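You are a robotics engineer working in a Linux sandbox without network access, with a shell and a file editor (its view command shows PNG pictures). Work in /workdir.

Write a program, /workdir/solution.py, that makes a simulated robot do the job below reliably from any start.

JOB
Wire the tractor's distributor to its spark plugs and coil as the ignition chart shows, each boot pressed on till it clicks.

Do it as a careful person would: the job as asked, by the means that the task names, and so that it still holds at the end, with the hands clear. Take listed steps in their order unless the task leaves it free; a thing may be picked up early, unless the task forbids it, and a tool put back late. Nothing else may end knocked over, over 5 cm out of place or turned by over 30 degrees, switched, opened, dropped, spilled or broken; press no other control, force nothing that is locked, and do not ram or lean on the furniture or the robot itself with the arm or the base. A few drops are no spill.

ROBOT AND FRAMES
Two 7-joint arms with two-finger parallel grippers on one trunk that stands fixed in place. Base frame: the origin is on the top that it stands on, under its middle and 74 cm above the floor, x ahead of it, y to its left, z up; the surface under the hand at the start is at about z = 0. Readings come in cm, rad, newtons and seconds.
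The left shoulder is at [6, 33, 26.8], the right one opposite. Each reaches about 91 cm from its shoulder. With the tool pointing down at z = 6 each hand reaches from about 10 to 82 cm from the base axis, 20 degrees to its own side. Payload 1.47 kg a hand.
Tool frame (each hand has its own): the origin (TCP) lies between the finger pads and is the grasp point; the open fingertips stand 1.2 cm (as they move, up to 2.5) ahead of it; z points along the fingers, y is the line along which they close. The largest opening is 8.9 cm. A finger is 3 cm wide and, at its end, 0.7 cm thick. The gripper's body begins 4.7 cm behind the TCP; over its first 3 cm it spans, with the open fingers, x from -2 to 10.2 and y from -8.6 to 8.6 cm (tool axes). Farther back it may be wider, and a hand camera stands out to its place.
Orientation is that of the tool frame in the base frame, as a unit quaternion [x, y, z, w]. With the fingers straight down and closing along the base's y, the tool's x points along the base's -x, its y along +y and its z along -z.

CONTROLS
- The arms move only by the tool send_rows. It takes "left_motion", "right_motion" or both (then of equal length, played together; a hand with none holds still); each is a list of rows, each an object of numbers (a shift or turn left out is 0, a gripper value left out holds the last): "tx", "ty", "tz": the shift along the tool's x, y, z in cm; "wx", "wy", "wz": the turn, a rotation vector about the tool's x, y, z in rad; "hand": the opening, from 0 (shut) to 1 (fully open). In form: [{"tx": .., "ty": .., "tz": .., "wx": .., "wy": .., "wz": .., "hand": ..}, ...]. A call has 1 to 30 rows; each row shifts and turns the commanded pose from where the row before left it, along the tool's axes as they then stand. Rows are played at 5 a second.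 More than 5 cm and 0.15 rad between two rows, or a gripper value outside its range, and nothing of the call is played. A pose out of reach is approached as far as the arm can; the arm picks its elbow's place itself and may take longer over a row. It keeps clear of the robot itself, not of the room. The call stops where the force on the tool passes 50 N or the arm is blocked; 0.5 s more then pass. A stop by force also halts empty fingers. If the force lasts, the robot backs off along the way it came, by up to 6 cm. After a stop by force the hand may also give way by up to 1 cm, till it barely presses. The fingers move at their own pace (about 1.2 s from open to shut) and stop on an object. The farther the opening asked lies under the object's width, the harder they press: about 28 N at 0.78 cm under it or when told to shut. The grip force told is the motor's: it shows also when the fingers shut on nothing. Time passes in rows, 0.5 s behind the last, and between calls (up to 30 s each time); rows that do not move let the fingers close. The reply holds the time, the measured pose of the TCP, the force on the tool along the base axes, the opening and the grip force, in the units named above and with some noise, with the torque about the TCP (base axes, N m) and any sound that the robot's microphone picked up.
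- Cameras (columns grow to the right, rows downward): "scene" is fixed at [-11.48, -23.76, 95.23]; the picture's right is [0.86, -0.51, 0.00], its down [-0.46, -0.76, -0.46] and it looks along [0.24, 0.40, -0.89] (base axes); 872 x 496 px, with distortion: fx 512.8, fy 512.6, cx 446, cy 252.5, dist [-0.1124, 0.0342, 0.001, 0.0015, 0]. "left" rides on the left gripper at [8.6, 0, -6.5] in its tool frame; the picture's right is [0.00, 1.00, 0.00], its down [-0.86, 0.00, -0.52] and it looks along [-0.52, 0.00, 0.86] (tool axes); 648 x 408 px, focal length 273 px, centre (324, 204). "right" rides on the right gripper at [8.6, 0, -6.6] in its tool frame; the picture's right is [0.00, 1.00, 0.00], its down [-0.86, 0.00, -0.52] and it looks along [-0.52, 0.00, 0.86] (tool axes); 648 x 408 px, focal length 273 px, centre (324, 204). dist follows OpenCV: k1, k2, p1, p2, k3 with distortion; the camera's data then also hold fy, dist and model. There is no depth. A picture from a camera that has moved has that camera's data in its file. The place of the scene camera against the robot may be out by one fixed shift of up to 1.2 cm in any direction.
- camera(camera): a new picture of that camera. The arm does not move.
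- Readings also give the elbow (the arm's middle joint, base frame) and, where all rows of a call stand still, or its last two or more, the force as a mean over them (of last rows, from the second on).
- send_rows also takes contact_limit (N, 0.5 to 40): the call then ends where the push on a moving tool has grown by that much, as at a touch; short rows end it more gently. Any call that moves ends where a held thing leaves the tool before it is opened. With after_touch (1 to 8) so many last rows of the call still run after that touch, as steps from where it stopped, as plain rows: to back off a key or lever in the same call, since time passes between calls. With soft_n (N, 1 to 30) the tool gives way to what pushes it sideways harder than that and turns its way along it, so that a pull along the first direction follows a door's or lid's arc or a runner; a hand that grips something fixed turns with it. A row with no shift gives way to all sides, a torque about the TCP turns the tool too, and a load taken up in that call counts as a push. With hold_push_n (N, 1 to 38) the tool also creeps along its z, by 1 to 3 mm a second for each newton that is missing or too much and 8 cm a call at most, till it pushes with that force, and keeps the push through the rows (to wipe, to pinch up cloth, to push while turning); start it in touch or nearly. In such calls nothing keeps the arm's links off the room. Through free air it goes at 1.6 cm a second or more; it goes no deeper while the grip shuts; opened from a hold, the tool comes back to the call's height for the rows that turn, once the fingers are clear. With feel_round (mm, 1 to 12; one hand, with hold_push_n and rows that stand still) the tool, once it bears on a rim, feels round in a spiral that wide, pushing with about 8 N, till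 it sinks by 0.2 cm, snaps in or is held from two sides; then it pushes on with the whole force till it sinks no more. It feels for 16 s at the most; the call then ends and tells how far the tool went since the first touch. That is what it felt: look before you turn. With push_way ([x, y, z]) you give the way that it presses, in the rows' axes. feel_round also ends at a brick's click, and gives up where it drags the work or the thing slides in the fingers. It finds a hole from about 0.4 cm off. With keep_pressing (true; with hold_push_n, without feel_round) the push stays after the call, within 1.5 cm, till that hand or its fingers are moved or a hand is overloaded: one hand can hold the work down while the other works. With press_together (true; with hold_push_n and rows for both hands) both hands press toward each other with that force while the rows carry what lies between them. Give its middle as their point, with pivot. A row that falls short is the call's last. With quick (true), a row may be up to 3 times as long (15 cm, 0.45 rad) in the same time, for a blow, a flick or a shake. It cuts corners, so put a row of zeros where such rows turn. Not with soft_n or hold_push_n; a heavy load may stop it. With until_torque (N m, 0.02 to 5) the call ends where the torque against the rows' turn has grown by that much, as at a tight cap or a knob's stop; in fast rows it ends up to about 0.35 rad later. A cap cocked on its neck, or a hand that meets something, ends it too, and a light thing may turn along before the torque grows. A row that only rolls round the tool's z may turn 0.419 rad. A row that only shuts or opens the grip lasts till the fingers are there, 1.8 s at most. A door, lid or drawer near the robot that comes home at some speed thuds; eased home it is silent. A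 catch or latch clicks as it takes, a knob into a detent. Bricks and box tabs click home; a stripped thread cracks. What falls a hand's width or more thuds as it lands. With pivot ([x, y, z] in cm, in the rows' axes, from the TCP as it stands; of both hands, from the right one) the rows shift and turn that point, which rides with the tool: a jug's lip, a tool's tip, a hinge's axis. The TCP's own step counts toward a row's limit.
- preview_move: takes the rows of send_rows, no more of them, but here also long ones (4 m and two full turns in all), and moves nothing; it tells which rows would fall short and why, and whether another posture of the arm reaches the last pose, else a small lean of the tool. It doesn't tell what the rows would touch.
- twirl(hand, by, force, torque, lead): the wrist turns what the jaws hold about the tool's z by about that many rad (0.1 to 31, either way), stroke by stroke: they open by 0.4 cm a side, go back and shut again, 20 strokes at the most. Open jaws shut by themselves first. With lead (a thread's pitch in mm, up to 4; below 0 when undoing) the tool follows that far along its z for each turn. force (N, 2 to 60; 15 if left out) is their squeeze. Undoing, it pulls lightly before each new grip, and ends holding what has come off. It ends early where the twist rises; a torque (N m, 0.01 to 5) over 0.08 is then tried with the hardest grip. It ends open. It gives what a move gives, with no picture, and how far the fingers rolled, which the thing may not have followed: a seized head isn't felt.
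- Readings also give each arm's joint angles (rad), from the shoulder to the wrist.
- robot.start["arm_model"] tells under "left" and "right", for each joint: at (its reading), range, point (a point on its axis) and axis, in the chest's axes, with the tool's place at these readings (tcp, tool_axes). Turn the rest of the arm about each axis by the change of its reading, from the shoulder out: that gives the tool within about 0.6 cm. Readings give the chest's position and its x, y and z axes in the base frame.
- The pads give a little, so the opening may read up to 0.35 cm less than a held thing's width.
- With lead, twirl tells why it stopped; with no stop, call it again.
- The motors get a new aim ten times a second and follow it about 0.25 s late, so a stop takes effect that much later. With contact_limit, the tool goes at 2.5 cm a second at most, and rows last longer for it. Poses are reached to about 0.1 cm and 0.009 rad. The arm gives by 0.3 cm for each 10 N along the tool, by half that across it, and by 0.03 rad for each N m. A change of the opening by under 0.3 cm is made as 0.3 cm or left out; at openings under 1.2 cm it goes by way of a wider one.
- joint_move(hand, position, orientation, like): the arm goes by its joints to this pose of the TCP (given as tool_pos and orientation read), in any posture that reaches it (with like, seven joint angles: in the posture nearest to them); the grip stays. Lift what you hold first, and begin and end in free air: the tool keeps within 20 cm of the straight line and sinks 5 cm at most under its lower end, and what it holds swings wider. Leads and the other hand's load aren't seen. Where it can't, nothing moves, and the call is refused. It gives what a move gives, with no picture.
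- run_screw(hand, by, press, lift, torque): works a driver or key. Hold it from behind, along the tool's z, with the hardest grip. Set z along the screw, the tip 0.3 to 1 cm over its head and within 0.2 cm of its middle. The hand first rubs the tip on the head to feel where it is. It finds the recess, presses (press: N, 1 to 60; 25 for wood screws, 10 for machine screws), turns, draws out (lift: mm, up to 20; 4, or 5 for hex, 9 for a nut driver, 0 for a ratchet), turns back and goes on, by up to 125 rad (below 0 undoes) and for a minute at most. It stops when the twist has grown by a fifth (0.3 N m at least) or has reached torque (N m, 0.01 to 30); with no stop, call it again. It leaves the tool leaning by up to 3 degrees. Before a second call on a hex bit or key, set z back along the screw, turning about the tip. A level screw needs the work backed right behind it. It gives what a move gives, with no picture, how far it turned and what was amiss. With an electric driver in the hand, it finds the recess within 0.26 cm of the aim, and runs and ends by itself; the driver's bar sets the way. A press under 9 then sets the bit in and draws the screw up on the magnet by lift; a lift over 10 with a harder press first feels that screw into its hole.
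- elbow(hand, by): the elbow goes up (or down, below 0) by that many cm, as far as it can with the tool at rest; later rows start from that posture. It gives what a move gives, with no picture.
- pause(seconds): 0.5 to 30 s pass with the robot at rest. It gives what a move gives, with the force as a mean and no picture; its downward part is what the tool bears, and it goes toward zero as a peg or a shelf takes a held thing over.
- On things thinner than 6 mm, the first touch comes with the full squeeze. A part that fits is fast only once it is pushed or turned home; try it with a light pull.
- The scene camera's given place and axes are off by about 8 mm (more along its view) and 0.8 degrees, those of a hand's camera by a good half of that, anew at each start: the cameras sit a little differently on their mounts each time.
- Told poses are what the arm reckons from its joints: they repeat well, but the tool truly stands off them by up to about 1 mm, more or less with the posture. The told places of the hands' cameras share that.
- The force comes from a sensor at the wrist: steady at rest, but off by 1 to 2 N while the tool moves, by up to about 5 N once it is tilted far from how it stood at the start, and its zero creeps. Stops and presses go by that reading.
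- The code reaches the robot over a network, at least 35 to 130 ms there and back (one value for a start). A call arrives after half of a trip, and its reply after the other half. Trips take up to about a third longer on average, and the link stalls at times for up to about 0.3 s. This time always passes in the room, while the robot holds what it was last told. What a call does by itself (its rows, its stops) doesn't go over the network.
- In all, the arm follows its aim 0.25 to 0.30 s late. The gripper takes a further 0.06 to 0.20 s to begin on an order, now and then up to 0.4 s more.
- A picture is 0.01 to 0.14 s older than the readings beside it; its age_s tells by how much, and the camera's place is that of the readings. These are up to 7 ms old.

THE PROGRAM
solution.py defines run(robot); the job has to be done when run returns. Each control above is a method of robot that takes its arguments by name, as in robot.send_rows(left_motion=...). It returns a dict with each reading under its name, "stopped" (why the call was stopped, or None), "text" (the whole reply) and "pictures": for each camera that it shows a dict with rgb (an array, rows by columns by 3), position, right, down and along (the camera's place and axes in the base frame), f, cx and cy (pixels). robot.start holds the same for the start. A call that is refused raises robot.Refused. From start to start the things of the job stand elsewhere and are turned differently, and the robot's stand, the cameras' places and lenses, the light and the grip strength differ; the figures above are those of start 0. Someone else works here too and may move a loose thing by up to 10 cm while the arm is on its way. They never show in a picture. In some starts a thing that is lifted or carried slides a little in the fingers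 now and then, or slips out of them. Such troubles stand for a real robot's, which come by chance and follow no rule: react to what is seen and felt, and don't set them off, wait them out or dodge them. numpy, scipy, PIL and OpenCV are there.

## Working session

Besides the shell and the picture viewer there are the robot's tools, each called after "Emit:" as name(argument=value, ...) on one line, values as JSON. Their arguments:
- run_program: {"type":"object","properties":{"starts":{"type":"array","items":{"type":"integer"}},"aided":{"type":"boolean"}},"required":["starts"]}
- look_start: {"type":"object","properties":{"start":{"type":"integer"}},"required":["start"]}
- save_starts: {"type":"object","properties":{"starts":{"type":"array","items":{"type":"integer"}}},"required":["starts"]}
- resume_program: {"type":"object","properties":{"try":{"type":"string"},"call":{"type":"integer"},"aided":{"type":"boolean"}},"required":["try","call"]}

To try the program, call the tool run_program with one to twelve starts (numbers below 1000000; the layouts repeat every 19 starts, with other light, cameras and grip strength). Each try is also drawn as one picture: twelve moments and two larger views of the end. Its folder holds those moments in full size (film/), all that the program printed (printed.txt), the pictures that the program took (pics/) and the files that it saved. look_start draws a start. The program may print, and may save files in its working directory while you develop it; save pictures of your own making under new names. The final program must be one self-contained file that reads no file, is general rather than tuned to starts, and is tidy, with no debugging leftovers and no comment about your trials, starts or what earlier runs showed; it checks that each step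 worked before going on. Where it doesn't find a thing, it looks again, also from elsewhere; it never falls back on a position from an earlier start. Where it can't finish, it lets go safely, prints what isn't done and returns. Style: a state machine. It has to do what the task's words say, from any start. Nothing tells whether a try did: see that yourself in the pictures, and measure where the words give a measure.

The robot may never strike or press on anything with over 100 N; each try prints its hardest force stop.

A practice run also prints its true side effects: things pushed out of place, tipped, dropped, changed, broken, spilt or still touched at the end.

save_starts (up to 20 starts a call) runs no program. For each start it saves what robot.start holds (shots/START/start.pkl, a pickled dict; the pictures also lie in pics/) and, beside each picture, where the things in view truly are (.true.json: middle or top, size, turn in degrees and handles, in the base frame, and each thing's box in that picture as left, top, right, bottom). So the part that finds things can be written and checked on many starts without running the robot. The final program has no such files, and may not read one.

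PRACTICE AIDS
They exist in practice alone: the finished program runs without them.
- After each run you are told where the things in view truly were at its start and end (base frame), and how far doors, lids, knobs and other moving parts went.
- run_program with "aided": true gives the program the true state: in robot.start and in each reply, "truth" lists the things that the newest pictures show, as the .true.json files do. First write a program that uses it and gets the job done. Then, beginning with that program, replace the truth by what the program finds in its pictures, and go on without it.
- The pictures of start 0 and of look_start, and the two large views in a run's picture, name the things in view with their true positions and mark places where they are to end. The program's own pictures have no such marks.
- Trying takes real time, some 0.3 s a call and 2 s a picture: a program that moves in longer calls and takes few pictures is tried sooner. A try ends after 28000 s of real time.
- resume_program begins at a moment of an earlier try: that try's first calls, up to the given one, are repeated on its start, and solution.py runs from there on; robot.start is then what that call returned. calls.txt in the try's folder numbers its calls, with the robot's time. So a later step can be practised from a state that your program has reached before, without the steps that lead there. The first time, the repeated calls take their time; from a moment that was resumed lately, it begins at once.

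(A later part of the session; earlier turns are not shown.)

Emit:
run_program(starts=[112,113,114,115,116,119], aided=true)

```text
start 112: the program ran to its end; ended at 630 s after 498 calls; force stops 0; side effects: none; picture: runs/041_start112/film.png
truly, at the start (base frame, cm): orange ignition lead middle [17.5, 59.0, 1.5]; orange lead boot middle [2.0, 59.0, 2.7], turned 0.0 degrees; orange lead boot middle [33.0, 59.0, 2.7], turned 180.0 degrees; orange ignition lead middle [17.5, 53.0, 1.5]; orange lead boot middle [2.0, 53.0, 2.7], turned 0.0 degrees; orange lead boot middle [33.0, 53.0, 2.7], turned 180.0 degrees; orange ignition lead middle [17.5, 47.0, 1.5]; orange lead boot middle [2.0, 47.0, 2.7], turned 0.0 degrees; orange lead boot middle [33.0, 47.0, 2.7], turned 180.0 degrees; orange ignition lead middle [17.5, -10.0, 1.5]; orange lead boot middle [2.0, -10.0, 2.7], turned 0.0 degrees; orange lead boot middle [33.0, -10.0, 2.7], turned -180.0 degrees; blue ignition lead middle [17.5, -16.0, 1.5]; blue lead boot middle [2.0, -16.0, 2.7], turned 0.0 degrees; blue lead boot middle [33.0, -16.0, 2.7], turned -180.0 degrees; ignition chart middle [45.6, 15.6, 13.3], turned -106.0 degrees
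truly, at the end (base frame, cm): orange ignition lead middle [18.9, 28.2, 11.6]; orange lead boot middle [20.4, 33.9, 9.9], turned 63.0 degrees; orange lead boot middle [4.8, 22.8, 9.7], turned 30.0 degrees; orange ignition lead middle [16.3, 23.5, 10.6]; orange lead boot middle [20.4, 24.9, 9.9], turned 65.0 degrees; orange lead boot middle [4.8, 17.2, 9.7], turned -23.0 degrees; orange ignition lead middle [18.9, 26.0, 9.6]; orange lead boot middle [20.4, 16.0, 9.9], turned 67.0 degrees; orange lead boot middle [9.9, 23.1, 9.7], turned 61.0 degrees; orange ignition lead middle [21.6, 8.6, 10.9]; orange lead boot middle [20.5, 6.1, 9.9], turned -51.0 degrees; orange lead boot middle [9.7, 16.9, 9.7], turned -77.0 degrees; blue ignition lead middle [15.1, 8.6, 11.8]; blue lead boot middle [9.4, 2.7, 11.1], turned -38.0 degrees; blue lead boot middle [7.0, 19.6, 9.7], turned -88.0 degrees
All ten boots have clicked home. time 630.0 calls 498

start 113: the program ran to its end; ended at 766 s after 563 calls; force stops 0; side effects: none; picture: runs/041_start113/film.png
truly, at the start (base frame, cm): orange ignition lead middle [17.5, 59.0, 1.5]; orange lead boot middle [2.0, 59.0, 2.7], turned 0.0 degrees; orange lead boot middle [33.0, 59.0, 2.7], turned 180.0 degrees; orange ignition lead middle [17.5, 53.0, 1.5]; orange lead boot middle [2.0, 53.0, 2.7], turned 0.0 degrees; orange lead boot middle [33.0, 53.0, 2.7], turned 180.0 degrees; orange ignition lead middle [17.5, 47.0, 1.5]; orange lead boot middle [2.0, 47.0, 2.7], turned 0.0 degrees; orange lead boot middle [33.0, 47.0, 2.7], turned 180.0 degrees; orange ignition lead middle [17.5, -10.0, 1.5]; orange lead boot middle [2.0, -10.0, 2.7], turned 0.0 degrees; orange lead boot middle [33.0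, -10.0, 2.7], turned -180.0 degrees; blue ignition lead middle [17.5, -16.0, 1.5]; blue lead boot middle [2.0, -16.0, 2.7], turned 0.0 degrees; blue lead boot middle [33.0, -16.0, 2.7], turned -180.0 degrees; ignition chart middle [51.3, 18.9, 13.3], turned -81.0 degrees
truly, at the end (base frame, cm): orange ignition lead middle [18.8, 28.9, 12.2]; orange lead boot middle [20.4, 33.9, 9.9], turned 63.0 degrees; orange lead boot middle [4.8, 22.9, 9.7], turned 32.0 degrees; orange ignition lead middle [16.3, 24.0, 11.1]; orange lead boot middle [20.4, 25.0, 9.9], turned 66.0 degrees; orange lead boot middle [4.8, 17.2, 9.7], turned -24.0 degrees; orange ignition lead middle [18.7, 26.0, 9.5]; orange lead boot middle [20.4, 16.0, 9.9], turned 68.0 degrees; orange lead boot middle [9.8, 23.0, 9.7], turned 62.0 degrees; orange ignition lead middle [19.6, 6.2, 8.5]; orange lead boot middle [20.5, 6.1, 9.9], turned -52.0 degrees; orange lead boot middle [10.0, 17.0, 9.7], turned -47.0 degrees; blue ignition lead middle [14.9, 8.5, 12.0]; blue lead boot middle [9.4, 2.7, 11.1], turned -38.0 degrees; blue lead boot middle [7.0, 19.6, 9.7], turned -88.0 degrees
All ten boots have clicked home. time 766.3 calls 563

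start 114: the program ran to its end; ended at 968 s after 702 calls; force stops 0; side effects: none; picture: runs/041_start114/film.png
truly, at the start (base frame, cm): orange ignition lead middle [17.5, 59.0, 1.5]; orange lead boot middle [2.0, 59.0, 2.7], turned 0.0 degrees; orange lead boot middle [33.0, 59.0, 2.7], turned 180.0 degrees; orange ignition lead middle [17.5, 53.0, 1.5]; orange lead boot middle [2.0, 53.0, 2.7], turned 0.0 degrees; orange lead boot middle [33.0, 53.0, 2.7], turned 180.0 degrees; orange ignition lead middle [17.5, 47.0, 1.5]; orange lead boot middle [2.0, 47.0, 2.7], turned 0.0 degrees; orange lead boot middle [33.0, 47.0, 2.7], turned 180.0 degrees; orange ignition lead middle [17.5, -10.0, 1.5]; orange lead boot middle [33.0, -10.0, 2.7], turned -180.0 degrees; blue ignition lead middle [17.5, -16.0, 1.5]; blue lead boot middle [33.0, -16.0, 2.7], turned -180.0 degrees; ignition chart middle [51.2, 26.6, 13.3], turned -80.0 degrees
truly, at the end (base frame, cm): orange ignition lead middle [18.9, 28.3, 11.6]; orange lead boot middle [20.4, 33.9, 9.9], turned 62.0 degrees; orange lead boot middle [4.8, 22.9, 9.7], turned 32.0 degrees; orange ignition lead middle [16.2, 23.4, 10.8]; orange lead boot middle [20.4, 24.9, 9.9], turned 66.0 degrees; orange lead boot middle [4.8, 17.2, 9.7], turned -26.0 degrees; orange ignition lead middle [19.2, 26.1, 9.8]; orange lead boot middle [20.4, 16.0, 9.9], turned 67.0 degrees; orange lead boot middle [9.8, 23.0, 9.7], turned 61.0 degrees; orange ignition lead middle [21.8, 9.0, 10.7]; orange lead boot middle [20.5, 6.1, 9.9], turned -51.0 degrees; orange lead boot middle [9.7, 16.9, 9.7], turned -74.0 degrees; blue ignition lead middle [15.1, 8.6, 11.8]; blue lead boot middle [9.4, 2.7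, 11.1], turned -38.0 degrees; blue lead boot middle [7.0, 19.6, 9.7], turned -90.0 degrees
grasp plug 4 the fingers met something beside the boo
All ten boots have clicked home. time 967.6 calls 702

start 115: the program ran to its end; ended at 1029 s after 754 calls; force stops 1, the hardest at 66 N; side effects: none; picture: runs/041_start115/film.png
truly, at the start (base frame, cm): orange ignition lead middle [17.5, 59.0, 1.5]; orange lead boot middle [2.0, 59.0, 2.7], turned 0.0 degrees; orange lead boot middle [33.0, 59.0, 2.7], turned 180.0 degrees; orange ignition lead middle [17.5, 53.0, 1.5]; orange lead boot middle [2.0, 53.0, 2.7], turned 0.0 degrees; orange lead boot middle [33.0, 53.0, 2.7], turned 180.0 degrees; orange ignition lead middle [17.5, 47.0, 1.5]; orange lead boot middle [2.0, 47.0, 2.7], turned 0.0 degrees; orange lead boot middle [33.0, 47.0, 2.7], turned 180.0 degrees; orange ignition lead middle [17.5, -10.0, 1.5]; orange lead boot middle [2.0, -10.0, 2.7], turned 0.0 degrees; orange lead boot middle [33.0, -10.0, 2.7], turned -180.0 degrees; blue ignition lead middle [17.5, -16.0, 1.5]; blue lead boot middle [2.0, -16.0, 2.7], turned 0.0 degrees; blue lead boot middle [33.0, -16.0, 2.7], turned -180.0 degrees; ignition chart middle [44.5, 20.2, 13.3], turned -96.0 degrees
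truly, at the end (base frame, cm): orange ignition lead middle [18.2, 30.0, 11.9]; orange lead boot middle [20.2, 34.0, 9.9], turned 82.0 degrees; orange lead boot middle [4.8, 23.0, 9.7], turned 44.0 degrees; orange ignition lead middle [16.3, 23.5, 9.6]; orange lead boot middle [20.4, 24.9, 9.9], turned 67.0 degrees; orange lead boot middle [4.8, 17.2, 9.7], turned -20.0 degrees; orange ignition lead middle [21.5, 21.8, 9.4]; orange lead boot middle [20.4, 16.0, 9.9], turned 68.0 degrees; orange lead boot middle [10.1, 22.5, 9.7], turned -14.0 degrees; orange ignition lead middle [19.8, 6.4, 8.6]; orange lead boot middle [20.5, 6.1, 9.9], turned -51.0 degrees; orange lead boot middle [10.0, 17.0, 9.7], turned -45.0 degrees; blue ignition lead middle [14.9, 8.6, 11.9]; blue lead boot middle [9.4, 2.7, 11.1], turned -37.0 degrees; blue lead boot middle [7.0, 19.6, 9.8], turned -89.0 degrees
prepare tower 3 there is no way for the boot
tow tower 3 the left arm was stopped on its way
grasp tower 3 the fingers met something beside the boo
All ten boots have clicked home. time 1029.4 calls 751

start 116: the program ran to its end; ended at 1078 s after 790 calls; force stops 0; side effects: none; picture: runs/041_start116/film.png
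truly, at the start (base frame, cm): orange ignition lead middle [17.5, 59.0, 1.5]; orange lead boot middle [2.0, 59.0, 2.7], turned 0.0 degrees; orange lead boot middle [33.0, 59.0, 2.7], turned 180.0 degrees; orange ignition lead middle [17.5, 53.0, 1.5]; orange lead boot middle [2.0, 53.0, 2.7], turned 0.0 degrees; orange lead boot middle [33.0, 53.0, 2.7], turned 180.0 degrees; orange ignition lead middle [17.5, 47.0, 1.5]; orange lead boot middle [2.0, 47.0, 2.7], turned 0.0 degrees; orange lead boot middle [33.0, 47.0, 2.7], turned 180.0 degrees; orange ignition lead middle [17.5, -10.0, 1.5]; orange lead boot middle [2.0, -10.0, 2.7], turned 0.0 degrees; orange lead boot middle [33.0, -10.0, 2.7], turned -180.0 degrees; blue ignition lead middle [17.5, -16.0, 1.5]; blue lead boot middle [2.0, -16.0, 2.7], turned 0.0 degrees; blue lead boot middle [33.0, -16.0, 2.7], turned -180.0 degrees; ignition chart middle [52.4, 18.1, 13.3], turned -86.0 degrees
truly, at the end (base frame, cm): orange ignition lead middle [18.9, 28.2, 11.5]; orange lead boot middle [20.4, 33.9, 9.9], turned 62.0 degrees; orange lead boot middle [4.8, 22.8, 9.7], turned 31.0 degrees; orange ignition lead middle [16.3, 23.7, 10.2]; orange lead boot middle [20.4, 24.9, 9.9], turned 66.0 degrees; orange lead boot middle [4.8, 17.2, 9.7], turned -26.0 degrees; orange ignition lead middle [18.6, 25.9, 9.4]; orange lead boot middle [20.4, 16.0, 9.9], turned 68.0 degrees; orange lead boot middle [9.8, 23.0, 9.7], turned 60.0 degrees; orange ignition lead middle [19.8, 6.5, 8.6]; orange lead boot middle [20.5, 6.1, 10.0], turned -48.0 degrees; orange lead boot middle [10.0, 17.0, 9.7], turned -44.0 degrees; blue ignition lead middle [15.0, 8.4, 11.8]; blue lead boot middle [9.4, 2.7, 11.1], turned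 -37.0 degrees; blue lead boot middle [7.0, 19.6, 9.8], turned -89.0 degrees
grasp plug 4 the fingers met something beside the boo
grasp plug 4 the fingers met something beside the boo
All ten boots have clicked home. time 1078.4 calls 790

start 119: the program ran to its end; ended at 1008 s after 768 calls; force stops 0; side effects: none; picture: runs/041_start119/film.png
truly, at the start (base frame, cm): orange ignition lead middle [17.5, 59.0, 1.5]; orange lead boot middle [2.0, 59.0, 2.7], turned 0.0 degrees; orange lead boot middle [33.0, 59.0, 2.7], turned 180.0 degrees; orange ignition lead middle [17.5, 53.0, 1.5]; orange lead boot middle [2.0, 53.0, 2.7], turned 0.0 degrees; orange lead boot middle [33.0, 53.0, 2.7], turned 180.0 degrees; orange ignition lead middle [17.5, 47.0, 1.5]; orange lead boot middle [2.0, 47.0, 2.7], turned 0.0 degrees; orange lead boot middle [33.0, 47.0, 2.7], turned 180.0 degrees; orange ignition lead middle [17.5, -10.0, 1.5]; orange lead boot middle [2.0, -10.0, 2.7], turned 0.0 degrees; orange lead boot middle [33.0, -10.0, 2.7], turned -180.0 degrees; blue ignition lead middle [17.5, -16.0, 1.5]; blue lead boot middle [2.0, -16.0, 2.7], turned 0.0 degrees; blue lead boot middle [33.0, -16.0, 2.7], turned -180.0 degrees; ignition chart middle [39.9, 16.2, 13.3], turned -93.0 degrees
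truly, at the end (base frame, cm): orange ignition lead middle [18.9, 28.4, 11.7]; orange lead boot middle [20.4, 33.9, 9.9], turned 62.0 degrees; orange lead boot middle [4.8, 22.9, 9.7], turned 31.0 degrees; orange ignition lead middle [16.4, 23.8, 10.1]; orange lead boot middle [20.4, 24.9, 9.9], turned 65.0 degrees; orange lead boot middle [4.8, 17.2, 9.7], turned -22.0 degrees; orange ignition lead middle [21.2, 24.8, 9.1]; orange lead boot middle [20.4, 16.0, 9.9], turned 67.0 degrees; orange lead boot middle [9.9, 23.0, 9.7], turned 59.0 degrees; orange ignition lead middle [19.7, 6.5, 10.6]; orange lead boot middle [20.5, 6.1, 9.9], turned -51.0 degrees; orange lead boot middle [9.9, 17.0, 9.7], turned -45.0 degrees; blue ignition lead middle [14.4, 8.0, 11.9]; blue lead boot middle [9.4, 2.7, 11.1], turned -39.0 degrees; blue lead boot middle [7.0, 19.6, 9.7], turned -90.0 degrees
grasp tower 2 the fingers met something beside the boo
All ten boots have clicked home. time 1008.0 calls 768
```

```bash
cd /workdir && python3 dev/rec.py 'runs/041*' | cut -c1-420; sed -n '/DROP tower 3/,/release tower 3/p' runs/041_start115/log.txt | cut -c1-220 | head -70
```

```text
runs/041_start112
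 plug 1 k 2 at [14.81 55.74 15.04] PUT_#304 SEAR#310 n24 n24 [true 4.3,55.3,2.0 y21.0 t5] f+ L:a0 OK
runs/041_start113
 tower 4 k 2 at [26.71 -2.52 17.14] PUT_#114 SEAR#120 n24 n24 [true 41.7,-14.8,2.1 y144.0 t22] f+ R:t15 OK
 tower 1 k 2 at [32.22 47.02 17.07] PUT_#365 SEAR#375 n24 n24 [true 34.2,60.4,2.8 y-122.0 t16] f+ L:a25 OK
 the coil k 0 at [ 1.42 -15.98 8.7 ] PUT_#453 SEAR#461 n23 n23 [true 2.0,-16.0,2.7 y3.0 t0] f+ R:t0 OK
runs/041_start114
 plug 4 k 2 at [ 15.38 -10.65 15.05] PUT_#84 SEAR#90 n24 n24 [true 2.1,-16.1,2.7 y0.0 t0] f+ R:a15 !grasp:the fingers met something beside t SEAR#127 n24 n24 PINC#140 R:a0 TOW#147 SEAR#159 n24 n24 [true 4.9,-10.8,1.9 y-19.0 t5] f+ R:t0 OK
 tower 3 k -1 at [33.44 46.98 5.82] PUT_#297 SEAR#302 n24 n24 [true 36.2,41.3,2.1 y-130.0 t27] f+ L:a15 OK
 plug 2 k 0 at [ 1.59 53.02 8.76] PUT_#371 SEAR#378 n24 n24 [true 2.0,54.8,2.7 y-9.0 t0] f+ L:a0 OK
 tower 1 k 1 at [33.41 53.45 14.98] PUT_#513 SEAR#517 n24 n23 [true 37.4,58.2,2.1 y-134.0 t21] f+ L:a25 OK
 the centre tower k 2 at [27.15 -7.29 17.14] PUT_#627 SEAR#634 n24 n24 [true 37.2,-9.6,2.2 y164.0 t27] f+ R:t25 OK
runs/041_start115
 tower 4 k -1 at [ 33.74 -10.23 5.94] PUT_#115 SEAR#123 n24 n24 [true 41.1,-16.8,2.1 y131.0 t17] f+ R:t15 OK
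 tower 3 k 2 at [30.89 39.96 16.65] PUT_#230 SEAR#234 n24 n24 [true 33.5,42.2,2.1 y-113.0 t57] f+ !prepare:there is no way for the boot SEAR#260 n24 n24 PINC#274 L:a25 TOW#281 !tow:the left arm was stopped on its wa SEAR#289 n24 n24 [true 31.4,44.1,2.1 y-96.0 t55] f+ L:t25 !grasp:the fingers met something beside t [true 31.4,44.1,2.1 y-96.0 t55] f+ L:a0 OK
 plug 1 k 2 at [14.92 55.82 15.1 ] PUT_#408 SEAR#414 n24 n24 [true 4.3,56.3,2.0 y19.0 t6] f+ L:a0 OK
 the coil k -1 at [ 1.57 -15.94 5.78] PUT_#521 SEAR#530 n24 n24 [true 2.0,-16.0,2.7 y2.0 t0] f+ R:t0 OK
 the centre tower k 0 at [ 33.83 -16.36 8.82] PUT_#593 SEAR#600 n24 n24 [true 33.2,-16.1,3.0 y139.0 t16] f+ R:t25 OK
runs/041_start116
 plug 4 k 1 at [ 9.41 -11.54 14.94] PUT_#83 SEAR#90 n24 n24 [true 2.1,-14.2,2.7 y6.0 t1] f+ R:a15 !grasp:the fingers met something beside t SEAR#128 n24 n24 PINC#141 R:a0 TOW#146 SEAR#155 n24 n24 [true 4.4,-13.6,2.0 y-6.0 t5] f+ R:t15 !grasp:the fingers met something beside t SEAR#188 n24 n24 PINC#201 R:t0 TOW#208 SEAR#217 n24 n24 [true 4.4,-10.3,2.0 y3.0 t4] f+ R:a0 OK
 tower 4 k 2 at [26.68 -2.48 17.25] PUT_#285 SEAR#291 n24 n24 [true 37.9,-18.9,2.3 y116.0 t32] f+ R:t15 OK
 tower 3 k 0 at [33.26 47.04 8.95] PUT_#393 SEAR#398 n23 n23 [true 37.6,39.8,2.1 y-144.0 t22] f+ L:a25 OK
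 plug 2 k -1 at [ 1.44 53.06 5.84] PUT_#469 SEAR#476 n24 n23 [true 2.0,53.0,2.7 y-2.0 t0] f+ L:a0 OK
 tower 2 k -1 at [33.28 53.29 5.89] PUT_#537 SEAR#547 n24 n24 [true 32.3,53.1,3.3 y-114.0 t34] f+ L:t15 OK
 the centre tower k -1 at [ 33.67 -16.36 5.96] PUT_#718 SEAR#725 n24 n24 [true 33.2,-16.0,2.9 y139.0 t13] f+ R:t25 OK
runs/041_start119
 tower 4 k 2 at [23.9 -5.15 17.12] PUT_#117 SEAR#123 n24 n24 [true 35.9,-19.8,2.2 y118.0 t24] f+ R:t15 OK
 plug 2 k -1 at [ 1.6 53.07 5.84] PUT_#265 SEAR#272 n24 n23 [true 2.0,53.0,2.7 y-2.0 t0] f+ L:a0 OK
 tower 2 k 0 at [33.61 53.5 8.96] PUT_#335 SEAR#340 n24 n24 [true 34.2,52.1,2.9 y-120.0 t34] f+ L:t15 !grasp:the fingers met something beside t SEAR#368 n24 n24 PINC#381 L:a0 TOW#388 SEAR#397 n24 n24 [true 26.3,54.6,2.2 y-89.0 t28] f+ L:t15 OK
 plug 1 k -1 at [ 1.59 59.01 5.8 ] PUT_#466 SEAR#476 n24 n24 [true 2.0,59.5,3.8 y-4.0 t7] f+ L:a0 OK
 tower 1 k -1 at [33.68 59.35 5.89] PUT_#538 SEAR#543 n24 n23 [true 36.0,60.1,2.1 y-122.0 t17] f+ L:a25 OK
 the coil k 1 at [ 6.89 -12.61 14.66] PUT_#619 SEAR#626 n24 n24 [true 2.0,-14.0,2.7 y-2.0 t0] f+ R:t15 OK
 the centre tower k -1 at [ 33.73 -16.32 5.77] PUT_#692 SEAR#700 n24 n24 [true 33.2,-16.0,3.0 y141.0 t14] f+ R:t25 OK
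DROP tower 3 k 2 at [30.89 39.96 16.65]
   TROUBLE dropped
#230 t=306 put_back tower 3
#231 t=307 withdraw tower 3
#234 t=314 choose tower 3
#234 t=314 search tower 3
     trace 4 n 24 from [20.18 15.54  9.81] to [33.94 41.5   3.15] true ([33.5, 42.2, 2.1], -113.0, 57)
     trace 6 n 24 from [20.18 15.54  9.81] to [33.83 41.43  3.07] true ([33.5, 42.2, 2.1], -113.0, 57)
#248 t=332 locate tower 3
     find_boot 4 ('[32.13 42.31  0.78] yaw -114 lean [47.  9.]', array([33.52, 42.25,  2.16]), 'true', ([33.5, 42.2, 2.1], -113.0, 57))
#254 t=340 prepare tower 3
     no plan left
     no plan right
   TROUBLE there is no way for the boot
#258 t=346 withdraw tower 3
#260 t=350 choose tower 3
#260 t=350 search tower 3
     trace 4 n 24 from [20.18 15.54  9.81] to [33.63 41.71  2.95] true ([33.5, 42.2, 2.1], -113.0, 57)
     trace 6 n 24 from [20.18 15.54  9.81] to [33.79 41.6   3.03] true ([33.5, 42.2, 2.1], -113.0, 57)
#274 t=367 pinch tower 3
     trace 6 n 16 from [20.18  6.54  9.78] to [ 6.84 14.7   1.71] true ([10.0, 17.0, 9.7], -44.0, 1)
     trace 6 n 24 from [ 1.64 53.13  2.7 ] to [31.47 52.97  3.69] true ([33.0, 53.0, 2.7], 179.0, 0)
     trace 6 n 24 from [ 1.57 59.15  2.7 ] to [31.52 58.7   3.84] true ([33.0, 59.0, 2.7], 180.0, 0)
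     trace 6 n 20 from [  1.12 -15.91   2.7 ] to [19.94  0.91 15.15] true ([20.5, 6.1, 9.9], -51.0, 0)
     no plan left
     plan left away tilt 25 lean 0 outlet -105 psi -105..-105 mid [26. 39. 16.]
#281 t=382 tow tower 3
   #284 joint_move stopped (left hand): the force on the tool passed its limit at 66 N (the readings are from heard None
   TROUBLE the left arm was stopped on its way
#284 t=386 let_go tower 3
   #285 send_rows touch heard None
#285 t=387 withdraw tower 3
#289 t=394 choose tower 3
#289 t=394 search tower 3
     trace 4 n 24 from [20.18 15.54  9.81] to [32.22 43.81  3.37] true ([31.4, 44.1, 2.1], -96.0, 55)
     trace 6 n 24 from [20.18 15.54  9.81] to [32.23 43.73  3.4 ] true ([31.4, 44.1, 2.1], -96.0, 55)
#303 t=411 locate tower 3
     find_boot 4 ('[30.2  43.74  0.77] yaw -96 lean [40. 25.]', array([31.47, 44.2 ,  2.19]), 'true', ([31.4, 44.1, 2.1], -96.0, 55))
#309 t=419 prepare tower 3
     plan left toward tilt 25 lean 13 outlet -15 psi 68..165 mid [20. 26. 19.]
#309 t=419 grasp tower 3
     find_boot 5 ('[30.21 43.75  0.79] yaw -97 lean [40. 25.]', array([31.49, 44.21,  2.21]), 'true', ([31.4, 44.1, 2.1], -96.0, 55))
   #317 send_rows touch heard None
   TROUBLE the fingers met something beside the boot
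#317 t=431 withdraw tower 3
#321 t=439 choose tower 3
#321 t=439 locate plug 2
     find_boot 2 ('[ 1.51 53.07  0.91] yaw -2 lean [0. 1.]', array([ 2.02, 53.09,  2.81]), 'true', ([2.0, 53.0, 2.7], 0.0, 0))
#325 t=442 prepare plug 2
     plan left away tilt 0 lean 0 outlet 65 psi -2..65 mid [25. 41. 17.]
#325 t=442 grasp plug 2
     find_boot 3 ('[ 1.53 53.09  0.93] yaw -0 lean [0. 0.]', array([ 2.03, 53.09,  2.83]), 'true', ([2.0, 53.0, 2.7], 0.0, 0))
#333 t=455 carry plug 2
     held change [0.02 0.   0.01] centre [ 2.05 53.08  5.84] true ([2.0, 53.1, 5.7], 0.0, 1)
     held change [-0.    0.    0.04] centre [20.47 25.1  15.02] true ([20.4, 25.1, 14.8], 65.0, 1)
#340 t=463 engage plug 2
   #342 send_rows touch heard None
     push False 1.29:-1,-0,0 w 1.76
#342 t=467 press plug 2
     push False 1.29:-1,-0,0 1.27:-1,1,5 1.02:-1,-1,4 0.84:-0,-0,6 0.73:-1,0,10 0.65:-2,2,15 w 1.76
   #348 send_rows  heard snap
     push True 0.65:-2,2,15 0.31:-2,1,12 w 1.76
#348 t=472 release plug 2
#351 t=476 choose plug 2
#351 t=476 locate tower 2
     find_boot 2 ('[33.53 53.02  1.13] yaw -120 lean [ 4. 14.]', array([33.42, 53.07,  3.09]), 'true', ([33.4, 52.9, 3.0], -119.0, 15))
#357 t=482 prepare tower 2
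     plan left toward tilt 15 lean 0 outlet -30 psi 60..150 mid [23. 25. 19.]
#357 t=482 grasp tower 2
     find_boot 3 ('[33.53 53.01  1.15] yaw -121 lean [ 4. 14.]', array([33.43, 53.06,  3.11]), 'true', ([33.4, 52.9, 3.0], -119.0, 15))
```

```bash
cd /workdir && wc -l src/*.py && sed -n 275,292p runs/041_start115/calls.txt | cut -c1-400; ls runs/041_start115
```

```text
   92 src/a_head.py
  217 src/b_arm.py
  163 src/c_hand.py
  124 src/d_view.py
  170 src/e_find.py
  220 src/f_boot.py
  176 src/g_plan.py
  330 src/h_job.py
 1492 total
275 371.4 s joint_move
276 372.9 s joint_move
277 375.1 s joint_move
278 376.2 s send_rows
279 377.4 s joint_move
280 380.9 s send_rows
281 382.3 s send_rows
282 383.6 s send_rows
283 384.5 s joint_move
284 385.8 s joint_move
285 387.0 s send_rows
286 388.4 s send_rows
287 389.7 s send_rows
288 390.8 s joint_move
289 393.9 s joint_move
290 395.4 s joint_move
291 397.1 s joint_move
292 397.3 s camera
calls.txt
dumps.pkl
film
film.png
log.txt
pics
printed.txt
search.pkl
solution.py
```

```bash
cd /workdir && cat src/a_head.py src/b_arm.py src/c_hand.py
```

```text
"""Wires the distributor to its spark plugs and coil.

Lengths are in cm and angles in degrees (joint angles in rad); poses are 4 x 4 matrices in the base frame.
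A boot's frame has its origin in the mouth, z along the body and x along the outlet that the cable leaves by.
"""
import collections
import functools
import itertools
import math
from dataclasses import dataclass

import cv2
import numpy as np
from numpy.linalg import inv, norm
from scipy import ndimage
from scipy.optimize import least_squares, linear_sum_assignment
from scipy.spatial.transform import Rotation


class Trouble(Exception):
    """A step did not work; the message says why."""


# ---------------------------------------------------------------- geometry

def unit(v):
    return v / norm(v, axis=-1, keepdims=True)


def wrap(degrees):
    return (degrees + 180) % 360 - 180


def bearing(v):
    return math.degrees(math.atan2(v[1], v[0]))


def rot(axis, rad):
    """Rotation matrices about x, y or z, for one angle or an array of them."""
    k = 'xyz'.index(axis)
    i, j = (k + 1) % 3, (k + 2) % 3
    R = np.zeros(np.shape(rad) + (3, 3))
    R[..., k, k] = 1
    R[..., i, i] = R[..., j, j] = np.cos(rad)
    R[..., j, i], R[..., i, j] = np.sin(rad), -np.sin(rad)
    return R


def pose(place=(0, 0, 0), axes=np.eye(3)):
    T = np.eye(4)
    T[:3, :3], T[:3, 3] = axes, place
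    return T


def turn(axis, degrees):
    return pose(axes=rot(axis, math.radians(degrees)))


def nudge(six):
    """The pose given by a shift and a rotation vector."""
    return pose(six[:3], Rotation.from_rotvec(six[3:]).as_matrix())


def six_of(T):
    return np.r_[T[:3, 3], Rotation.from_matrix(T[:3, :3]).as_rotvec()]


def raised(T, height):
    return pose((0, 0, height)) @ T


def pointing_down(place, heading, tilt):
    """Tool pose whose camera looks along heading; a tilt below 0 lowers the camera."""
    return pose(place) @ turn('z', heading) @ turn('y', 180 + tilt)


def apply(T, points):
    return np.asarray(points) @ T[:3, :3].T + T[:3, 3]


def between(A, B, step, degrees):
    """Evenly spaced poses from A (left out) to B."""
    w = six_of(inv(A) @ B)
    n = max(1, math.ceil(norm(w[:3]) / step - 0.01), math.ceil(math.degrees(norm(w[3:])) / degrees))
    return [A @ nudge(w * i / n) for i in range(1, n + 1)]


def segment_gap(points, a, b):
    along = np.clip((points - a) @ (b - a) / ((b - a) @ (b - a)), 0, 1)
    return norm(points - a - along[..., None] * (b - a), axis=-1)


# ---------------------------------------------------------------- the arms and the room round them

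# Spheres that cover an arm: the joint each rides on, its centre in that joint's frame, its radius.
BALLS = np.array([
    [0, 0, -1.5, -7, 5], [0, 0, -1.5, 0, 5.2], [1, 0, 8, 0, 5], [1, 0, 7.5, 7, 5], [1, 0, 0, 16, 4.8],
    [3, 0, 1, 0, 5], [3, 0, -6, 0, 5], [4, 0, 0, -25, 4.6], [4, 0, 0, -17, 4.3],
    [4, 0, -5, -8, 4], [4, 0, -6, 0, 4], [4, 0, 1, 0, 4.3],
    [6, 0, 0, -25, 4.5], [6, 0, 0, -18.5, 4.2], [6, 0, 2.5, -11.5, 3.8], [6, 0, -2.5, -11.5, 3.8],
    [6, 0, 4.2, -5, 2.3], [6, 0, -4.2, -5, 2.3], [6, -3.6, 0, -9.5, 2.2], [6, 9.3, 0, -6.5, 2.2],
    [6, 6, 0, -10.5, 1.5], [6, 0, 0, -0.5, 2.8]])
RADII = BALLS[:, 4]
SHOULDER, LIMB, FOREPART, GRIPPER, PALM = slice(0, 5), slice(5, None), slice(9, None), slice(12, None), slice(12, -1)
COLUMN_RADIUS, COLUMN_TOP = 4.6, 17
MAST = np.array([[0, 0, 9], [-19, 0, 85]])
MAST_RADII = ((10, 25), (2.5, 3.7))     # heights, and the room that the mast needs at each
MAST_FOOT = np.array([[-10, -2.3, 0], [7, 2.3, 10.2]])
ROAMING = np.array([[-25, -75, -5], [62, 85, 72]])
TIDY_RANGE = np.array([[-4, -1.55, -4, 0.6, -4, -1.5, -4], [4, 1.55, 4, 4, 4, 2.15, 4]])
WINDING = 3.1     # how far the two upright joints of a shoulder may turn the arm together
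BLOCKED = 1000


class Chain:
    """Forward and inverse kinematics of one arm, from the robot's own model."""

    def __init__(self, start, side):
        model = start['arm_model'][side]
        points = np.array(model['point'] + [model['tcp']]) + start['chest position']
        axes = np.array(model['axis'])
        for i, q in enumerate(model['at']):
            back = Rotation.from_rotvec(-q * unit(axes[i]))
            points[i + 1:] = points[i] + back.apply(points[i + 1:] - points[i])
            axes[i:] = back.apply(axes[i:])
        self.sign, self.shoulder = np.sign(axes.sum(1)), points[0]
        self.range = np.clip(model['range'], *TIDY_RANGE[..., None])
        self.upper, self.fore, self.wrist = np.diff(points[[0, 3, 4, 7]], axis=0) * [1, 0, 1]

    def frames(self, q):
        """For rows of joint angles: the tool's places, the tool's axes and the centres of BALLS."""
        t = np.atleast_2d(q) * self.sign + [0, 0, 0, 0, 0, 0, np.pi]
        R, origin, centres = np.eye(3), self.shoulder, []
        links = {3: self.upper, 4: self.fore, 6: self.wrist}
        for joint, axis in enumerate('zyzyzyz'):
            origin = origin + R @ links.get(joint, np.zeros(3))
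            R = R @ rot(axis, t[:, joint])
            own = BALLS[BALLS[:, 0] == joint, 1:4] * [1, self.sign[0], 1]
            centres.append(origin[..., None, :] + own @ R.transpose(0, 2, 1))
        return origin, R, np.concatenate(centres, 1)

    def tool(self, q):
        places, axes, _ = self.frames(q)
        return pose(places[0], axes[0])

    def postures(self, T):
        """All joint angles that give the tool pose T, one for each degree of the last joint."""
        t7 = np.tile(np.radians(np.arange(-179.5, 180)), 2)
        side = np.repeat([1, -1], 360)
        R6 = T[:3, :3] @ rot('z', np.pi - t7)
        reach = T[:3, 3] - R6 @ self.wrist - self.shoulder
        a, b = norm(self.upper), norm(self.fore)
        offset = math.atan2(self.upper[0], self.upper[2]) - math.atan2(self.fore[0], self.fore[2])
        with np.errstate(invalid='ignore', divide='ignore'):
            t4 = np.arccos(((reach ** 2).sum(1) - a * a - b * b) / (2 * a * b)) + offset
            bent = self.upper + rot('y', t4) @ self.fore
            lean, reach = np.arctan2(bent[:, 0], bent[:, 2]), unit(reach)
            along = (R6[:, :, 1] * reach).sum(1)
            across = R6[:, :, 1] - along[:, None] * reach
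            k = -along / np.tan(t4 - lean) / norm(across, axis=1)
            elbow = k[:, None] * unit(across) + (side * np.sqrt(1 - k * k))[:, None] * np.cross(reach, unit(across))
        ok = np.isfinite(elbow).all(1)
        R3 = np.stack([elbow, np.cross(reach, elbow), reach], 2)[ok] @ rot('y', -lean[ok])
        R56 = (R3 @ rot('y', t4[ok])).transpose(0, 2, 1) @ R6[ok]
        t = np.c_[np.arctan2(R3[:, 1, 2], R3[:, 0, 2]), np.arccos(np.clip(R3[:, 2, 2], -1, 1)),
                  np.arctan2(R3[:, 2, 1], -R3[:, 2, 0]), t4[ok], np.arctan2(-R56[:, 0, 1], R56[:, 1, 1]),
                  np.arctan2(-R56[:, 2, 0], R56[:, 2, 2]), t7[ok]]
        t = np.r_[t, t * [1, -1, 1, 1, 1, 1, 1] + [np.pi, 0, np.pi, 0, 0, 0, 0]]
        q = (t * self.sign + np.pi) % (2 * np.pi) - np.pi
        q[:, 3] %= 2 * np.pi
        within = ((q > self.range[:, 0] + 0.05) & (q < self.range[:, 1] - 0.05)).all(1)
        return q[within & (np.abs(q[:, 0] + q[:, 2]) < WINDING)]


def post_gap(points, axis, radius, top):
    beside = np.maximum(norm(points[..., :2] - axis[:2], axis=-1) - radius, 0)
    return np.hypot(beside, np.maximum(points[..., 2] - top, 0))


def box_gap(points, box):
    return norm(np.maximum(np.maximum(box[0] - points, points - box[1]), 0), axis=-1)


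def ball_gap(centres, radii, others, other_radii):
    return (norm(centres[:, :, None] - others[:, None], axis=3) - radii[:, None] - other_radii).min((1, 2))


def lowest(centres):
    return (centres[:, GRIPPER, 2] - RADII[GRIPPER]).min(1)


@dataclass
class Chart:
    """The standing chart, as a tent: its frame lies on the middle of the ridge, with x along it."""
    frame: np.ndarray
    half_width: float
    slope: float

    def gap(self, points):
        along, across, up = np.moveaxis(apply(inv(self.frame), points), -1, 0)
        face = np.abs(across) * math.sin(self.slope) + up * math.cos(self.slope)
        return np.hypot(np.maximum(np.abs(along) - self.half_width, 0), np.maximum(np.maximum(face, up), 0))


class Room:
    """What the arms have to keep clear of. Only fingers go between the posts that stand for the work,
    and in transit the grippers stay above floor."""

    def __init__(self):
        self.hands, self.posts, self.chart, self.floor = [], [], None, 29.0

    def chart_gap(self, centres, radii):
        return (self.chart.gap(centres) - radii).min(-1) if self.chart else np.full(centres.shape[:-2], 50.0)

    def stand_gap(self, centres, radii):
        gaps = [segment_gap(centres, *MAST) - np.interp(centres[..., 2], *MAST_RADII), box_gap(centres, MAST_FOOT)]
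        gaps += [post_gap(centres, hand.chain.shoulder, COLUMN_RADIUS + 1.5, COLUMN_TOP) for hand in self.hands]
        return (np.min(gaps, 0) - radii).min(-1)

    def gap(self, hand, centres):
        """The least clearance of an arm, for each set of centres of its BALLS."""
        limb = centres[:, LIMB]
        gaps = [self.stand_gap(limb, RADII[LIMB]), self.chart_gap(limb, RADII[LIMB]),
                (centres[:, 4:12, 2] - RADII[4:12]).min(1) - 15,
                (centres[:, PALM, 2] - RADII[PALM]).min(1),
                ball_gap(centres[:, FOREPART], RADII[FOREPART], centres[:, SHOULDER], RADII[SHOULDER]) - 1.7]
        gaps += [(post_gap(centres[:, PALM], *post) - RADII[PALM]).min(1) + 1 for post in self.posts]
        gaps += [ball_gap(limb, RADII[LIMB], other.balls, RADII) - 4 for other in self.hands if other is not hand]
        return np.min(gaps, 0)

    def transit_gap(self, hand, q, floor):
        centres = hand.chain.frames(q)[2]
        gripper = centres[:, GRIPPER]
        inside = np.minimum(gripper - ROAMING[0], ROAMING[1] - gripper).min((1, 2))
        above = lowest(centres) - floor
        gaps = np.min([self.gap(hand, centres), self.chart_gap(centres, RADII) - 2, inside, above], 0)
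        return np.where(hand.shuns(q), np.minimum(gaps, 0), gaps)

    def postures(self, hand, T):
        """The postures that reach T clear of everything, and how awkward each is."""
        q = hand.chain.postures(T)
        if not len(q):
            return q, np.zeros(0)
        centres = hand.chain.frames(q)[2]
        gap = self.gap(hand, centres)
        slack = np.minimum(q - hand.chain.range[:, 0], hand.chain.range[:, 1] - q)
        cost = (20 * (np.maximum(0.25 - slack, 0) ** 2).sum(1) + 0.2 * np.maximum(3.5 - gap, 0) ** 2 + 5 * np.maximum(1.3 - gap, 0) ** 2
                + ((57 - centres[:, 5, 2]) / 14) ** 2 + 16 * np.maximum(0.25 - np.abs(q[:, 5]), 0) ** 2)
        clear = (gap > 0.3) & ~hand.shuns(q)
        return q[clear], cost[clear]

    def thread(self, hand, poses, onward=False):
        """The smoothest run of postures through the poses, and its cost; onward from the present posture, or
        from wherever is best."""
        layers, links, total = [hand.q[None]] * onward, [], 0
        for T in poses:
            q, own = self.postures(hand, T)
            if not len(q):
                return None, np.inf
            if layers:
                step = np.abs(q[:, None] - layers[-1])
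                cost = (step ** 2).sum(2) + BLOCKED * (step.max(2) > 1) + total
                links.append(cost.argmin(1))
                total = cost.min(1) + own
            else:
                total = own + 0.1 * ((q - hand.q) ** 2).sum(1)
            layers.append(q)
        if total.min() > BLOCKED:
            return None, np.inf
        picks = [total.argmin()]
        for link in reversed(links):
            picks.insert(0, link[picks[0]])
        return np.array([q[i] for q, i in zip(layers, picks)][onward:]), total.min()

    def route(self, hand, goal):
        """Postures that lead from the present one to goal by free straight moves of the joints, if there are any."""
        start = hand.q
        ends = np.array([start, goal])
        floor = min(self.floor, lowest(hand.chain.frames(ends)[2]).min() - 2)
        given = self.transit_gap(hand, ends, floor) - 0.3

        def free(a, b):
            line = np.linspace(a, b, 3 + int(np.abs(b - a).max() / 0.06))
            need = (given + 1.5 * np.abs(line[:, None] - ends).max(2)).min(1)
            return (self.transit_gap(hand, line, floor) >= np.minimum(need, 1.7)).all()

        way = [start, goal]
        if not free(start, goal):
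            chance, trees = np.random.default_rng(0), ([[start]], [[goal]])
            for k in range(1500):
                aim = start + (goal - start) * chance.uniform() + chance.normal(0, min(0.3 + k / 500, 1.5), 7)
                aim = np.clip(aim, hand.chain.range[:, 0] + 0.1, hand.chain.range[:, 1] - 0.2)
                branch = min(trees[k % 2], key=lambda b: norm(b[-1] - aim))
                aim = branch[-1] + (aim - branch[-1]) * min(1, 0.8 / norm(aim - branch[-1]))
                if free(branch[-1], aim):
                    trees[k % 2].append(branch + [aim])
                    other = min(trees[1 - k % 2], key=lambda b: norm(b[-1] - aim))
                    if free(aim, other[-1]):
                        way = (branch + [aim] + other[::-1])[::-1 if k % 2 else 1]
                        break
            else:
                return []
        stops = [0]
        while stops[-1] < len(way) - 1:
            i = stops[-1]
            stops.append(next(j for j in range(len(way) - 1, i, -1) if j == i + 1 or free(way[i], way[j])))
        return [way[i] for i in stops[1:]]


# ---------------------------------------------------------------- moving a hand

REST = {'left': (-2.8, -0.3, 1.45, 2.1, 0.2, 1.3, 0), 'right': (-0.5, -0.3, 0, 2.0, 0, 1.4, 0)}


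class Hand:
    """One arm with its gripper and camera. Rows start from aim, the pose last commanded."""

    def __init__(self, robot, side, room):
        self.robot, self.side, self.room = robot, side, room
        self.chain = Chain(robot.start, side)
        self.heard, self.views, self.refused, self.correction = '', [], [], np.eye(4)
        self.read(robot.start)
        self.aim = self.tool
        self.mount = inv(self.tool) @ View(self, robot.start['pictures'][side]).told

    def read(self, reply):
        mine = {key[len(self.side) + 1:]: value for key, value in reply.items() if key.startswith(self.side + '_')}
        self.tool = pose(mine['tool_pos'], Rotation.from_quat(mine['orientation']).as_matrix())
        self.q, self.force, self.width = np.array(mine['joint angles']), np.array(mine['wrist_force']), mine['width']
        self.balls = self.chain.frames(self.q)[2]
        self.stopped = reply['stopped']
        if self.stopped:
            self.aim = self.tool
        self.heard += str(reply.get('heard') or '')

    def look(self):
        return View(self, self.robot.camera(camera=self.side)['pictures'][self.side])

    def send(self, rows, **options):
        self.read(self.robot.send_rows(**{self.side + '_motion': rows}, **options))

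    def grip(self, opening):
        self.send([{'hand': opening}])

    def move(self, goal, step=2.0, **options):
        """Goes straight to goal; tells whether it got there without a stop."""
        poses = between(self.aim, goal, step, 7)
        for i in range(0, len(poses), 30):
            rows = []
            for T in poses[i:i + 30]:
                rows.append(dict(zip(('tx', 'ty', 'tz', 'wx', 'wy', 'wz'), six_of(inv(self.aim) @ T).tolist())))
                self.aim = T
            self.send(rows, **options)
            if self.stopped:
                return False
        return True

    def move_freely(self, goal, step=2.0):
        """Goes straight to goal through free air, and takes out what the commanded pose has drifted by."""
        for _ in range(2):
            arrived = self.move(goal, step)
            miss = six_of(inv(goal) @ self.tool)
            if not arrived or norm(miss[:3]) > 1.2 or norm(miss[3:]) > 0.15:
                self.aim = self.tool
                raise Trouble(f'the {self.side} hand did not get where it was sent')
            if norm(miss[:3]) < 0.15:
                break
            self.aim = self.tool

    def shuns(self, postures):
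        """Which of the postures are like one that the robot would not go to."""
        return (np.abs(postures[:, None] - np.reshape(self.refused, (-1, 7))).max(2) < 0.12).any(1)

    def hop(self, q):
        """Moves the joints straight toward the posture q, only part of the way where the tool would stray or the
        robot refuses the whole; tells whether the arm is still on that line."""
        while True:
            places = self.chain.frames(np.linspace(self.q, q, 21))[0]
            stray = segment_gap(places, places[0], places[-1] + 1e-6).max()
            if stray < 12 and places[:, 2].min() > min(places[0, 2], places[-1, 2]) - 3:
                goal = self.chain.tool(q)
                try:
                    reply = self.robot.joint_move(hand=self.side, position=goal[:3, 3].tolist(), like=q.tolist(),
                                                  orientation=Rotation.from_matrix(goal[:3, :3]).as_quat().tolist())
                    break
                except self.robot.Refused:
                    if np.abs(q - self.q).max() < 0.4:
                        self.refused.append(q)
                        return False
            q = (self.q + q) / 2
        self.aim = goal
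        self.read(reply)
        if self.stopped:
            raise Trouble(f'the {self.side} arm was stopped on its way')
        return np.abs(q - self.q).max() < 0.15

    def at(self, q):
        miss = six_of(inv(self.chain.tool(q)) @ self.aim)
        return norm(miss[:3]) < 0.05 and norm(miss[3:]) < 0.01

    def reach(self, q):
        """Hops to the posture q; tells whether the arm kept to the straight line of its joints."""
        while self.hop(q):
            if self.at(q):
                return True
        return False

    def travel(self, goal):
        """Takes the tool to where the posture goal has it, by a free way; tells whether there is one."""
        for _ in range(6):
            stops = [] if self.shuns(goal[None])[0] else self.room.route(self, goal)
            if not stops:
                break
            if all(self.reach(stop) for stop in stops) or self.at(goal):
                return True
        return False

    def follow(self, postures):
        """Takes the tool along the way of the postures, in as few hops as keep close to them."""
        poses = [self.chain.tool(q) for q in postures]
        for _ in range(len(poses) + 6):
            places = self.chain.frames(postures)[0]
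            for j in reversed(range(len(poses))):
                line = np.linspace(self.q, postures[j], 30)
                passed, _, centres = self.chain.frames(line)
                off_place = norm(passed[:, None] - places[:j + 1], axis=2).min(0).max()
                off_posture = np.abs(line[:, None] - postures[:j + 1]).max(2).min(0).max()
                if off_place < 1.2 and off_posture < 0.15 and self.room.gap(self, centres).min() > 0.3:
                    break
            kept = self.reach(postures[j])
            j = j + 1 if self.at(postures[j]) else norm(places[:j + 1] - self.tool[:3, 3], axis=1).argmin()
            poses, postures = poses[j:], postures[j:]
            if not poses:
                return
            if not kept:
                postures = self.room.thread(self, poses, onward=True)[0]
                if postures is None:
                    break
        raise Trouble(f'the {self.side} arm cannot keep to its way')

    def visit(self, poses):
        """Travels to the handiest of the poses; tells whether any can be reached."""
        ways = sorted((self.room.thread(self, [T]) for T in poses), key=lambda way: way[1])
        return any(self.travel(postures[0]) for postures, cost in ways[:3] if cost < np.inf)

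    def look_round(self, target, distance, count, views=()):
        """New views of the target, from sides that differ from each other and from those of views."""
        poses = [pointing_down(target, heading, tilt) @ pose((0, 0, -distance))
                 for heading in range(0, 360, 30) for tilt in (-20, 0, 20)]
        new = []
        for _ in range(count):
            for view in (*views, *new):
                poses = [T for T in poses if unit((T @ self.mount)[:3, 3] - target) @ unit(view.place - target) < 0.87]
            if self.visit(poses):
                new.append(self.look())
        return new

    def rise(self):
        """Goes straight up, as far as it can, toward the floor of transits."""
        lack = self.room.floor + 1 - lowest(self.balls)[0]
        for height in np.arange(lack, 0.7, -2):
            postures, _ = self.room.thread(self, between(self.tool, raised(self.tool, height), 5, 20), onward=True)
            if postures is not None:
                return self.follow(postures)

    def rest(self):
        if np.abs(self.q - REST[self.side]).max() > 0.3:
            self.rise()
            if not self.travel(np.array(REST[self.side])):
                raise Trouble(f'the {self.side} arm finds no way to its rest')
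```

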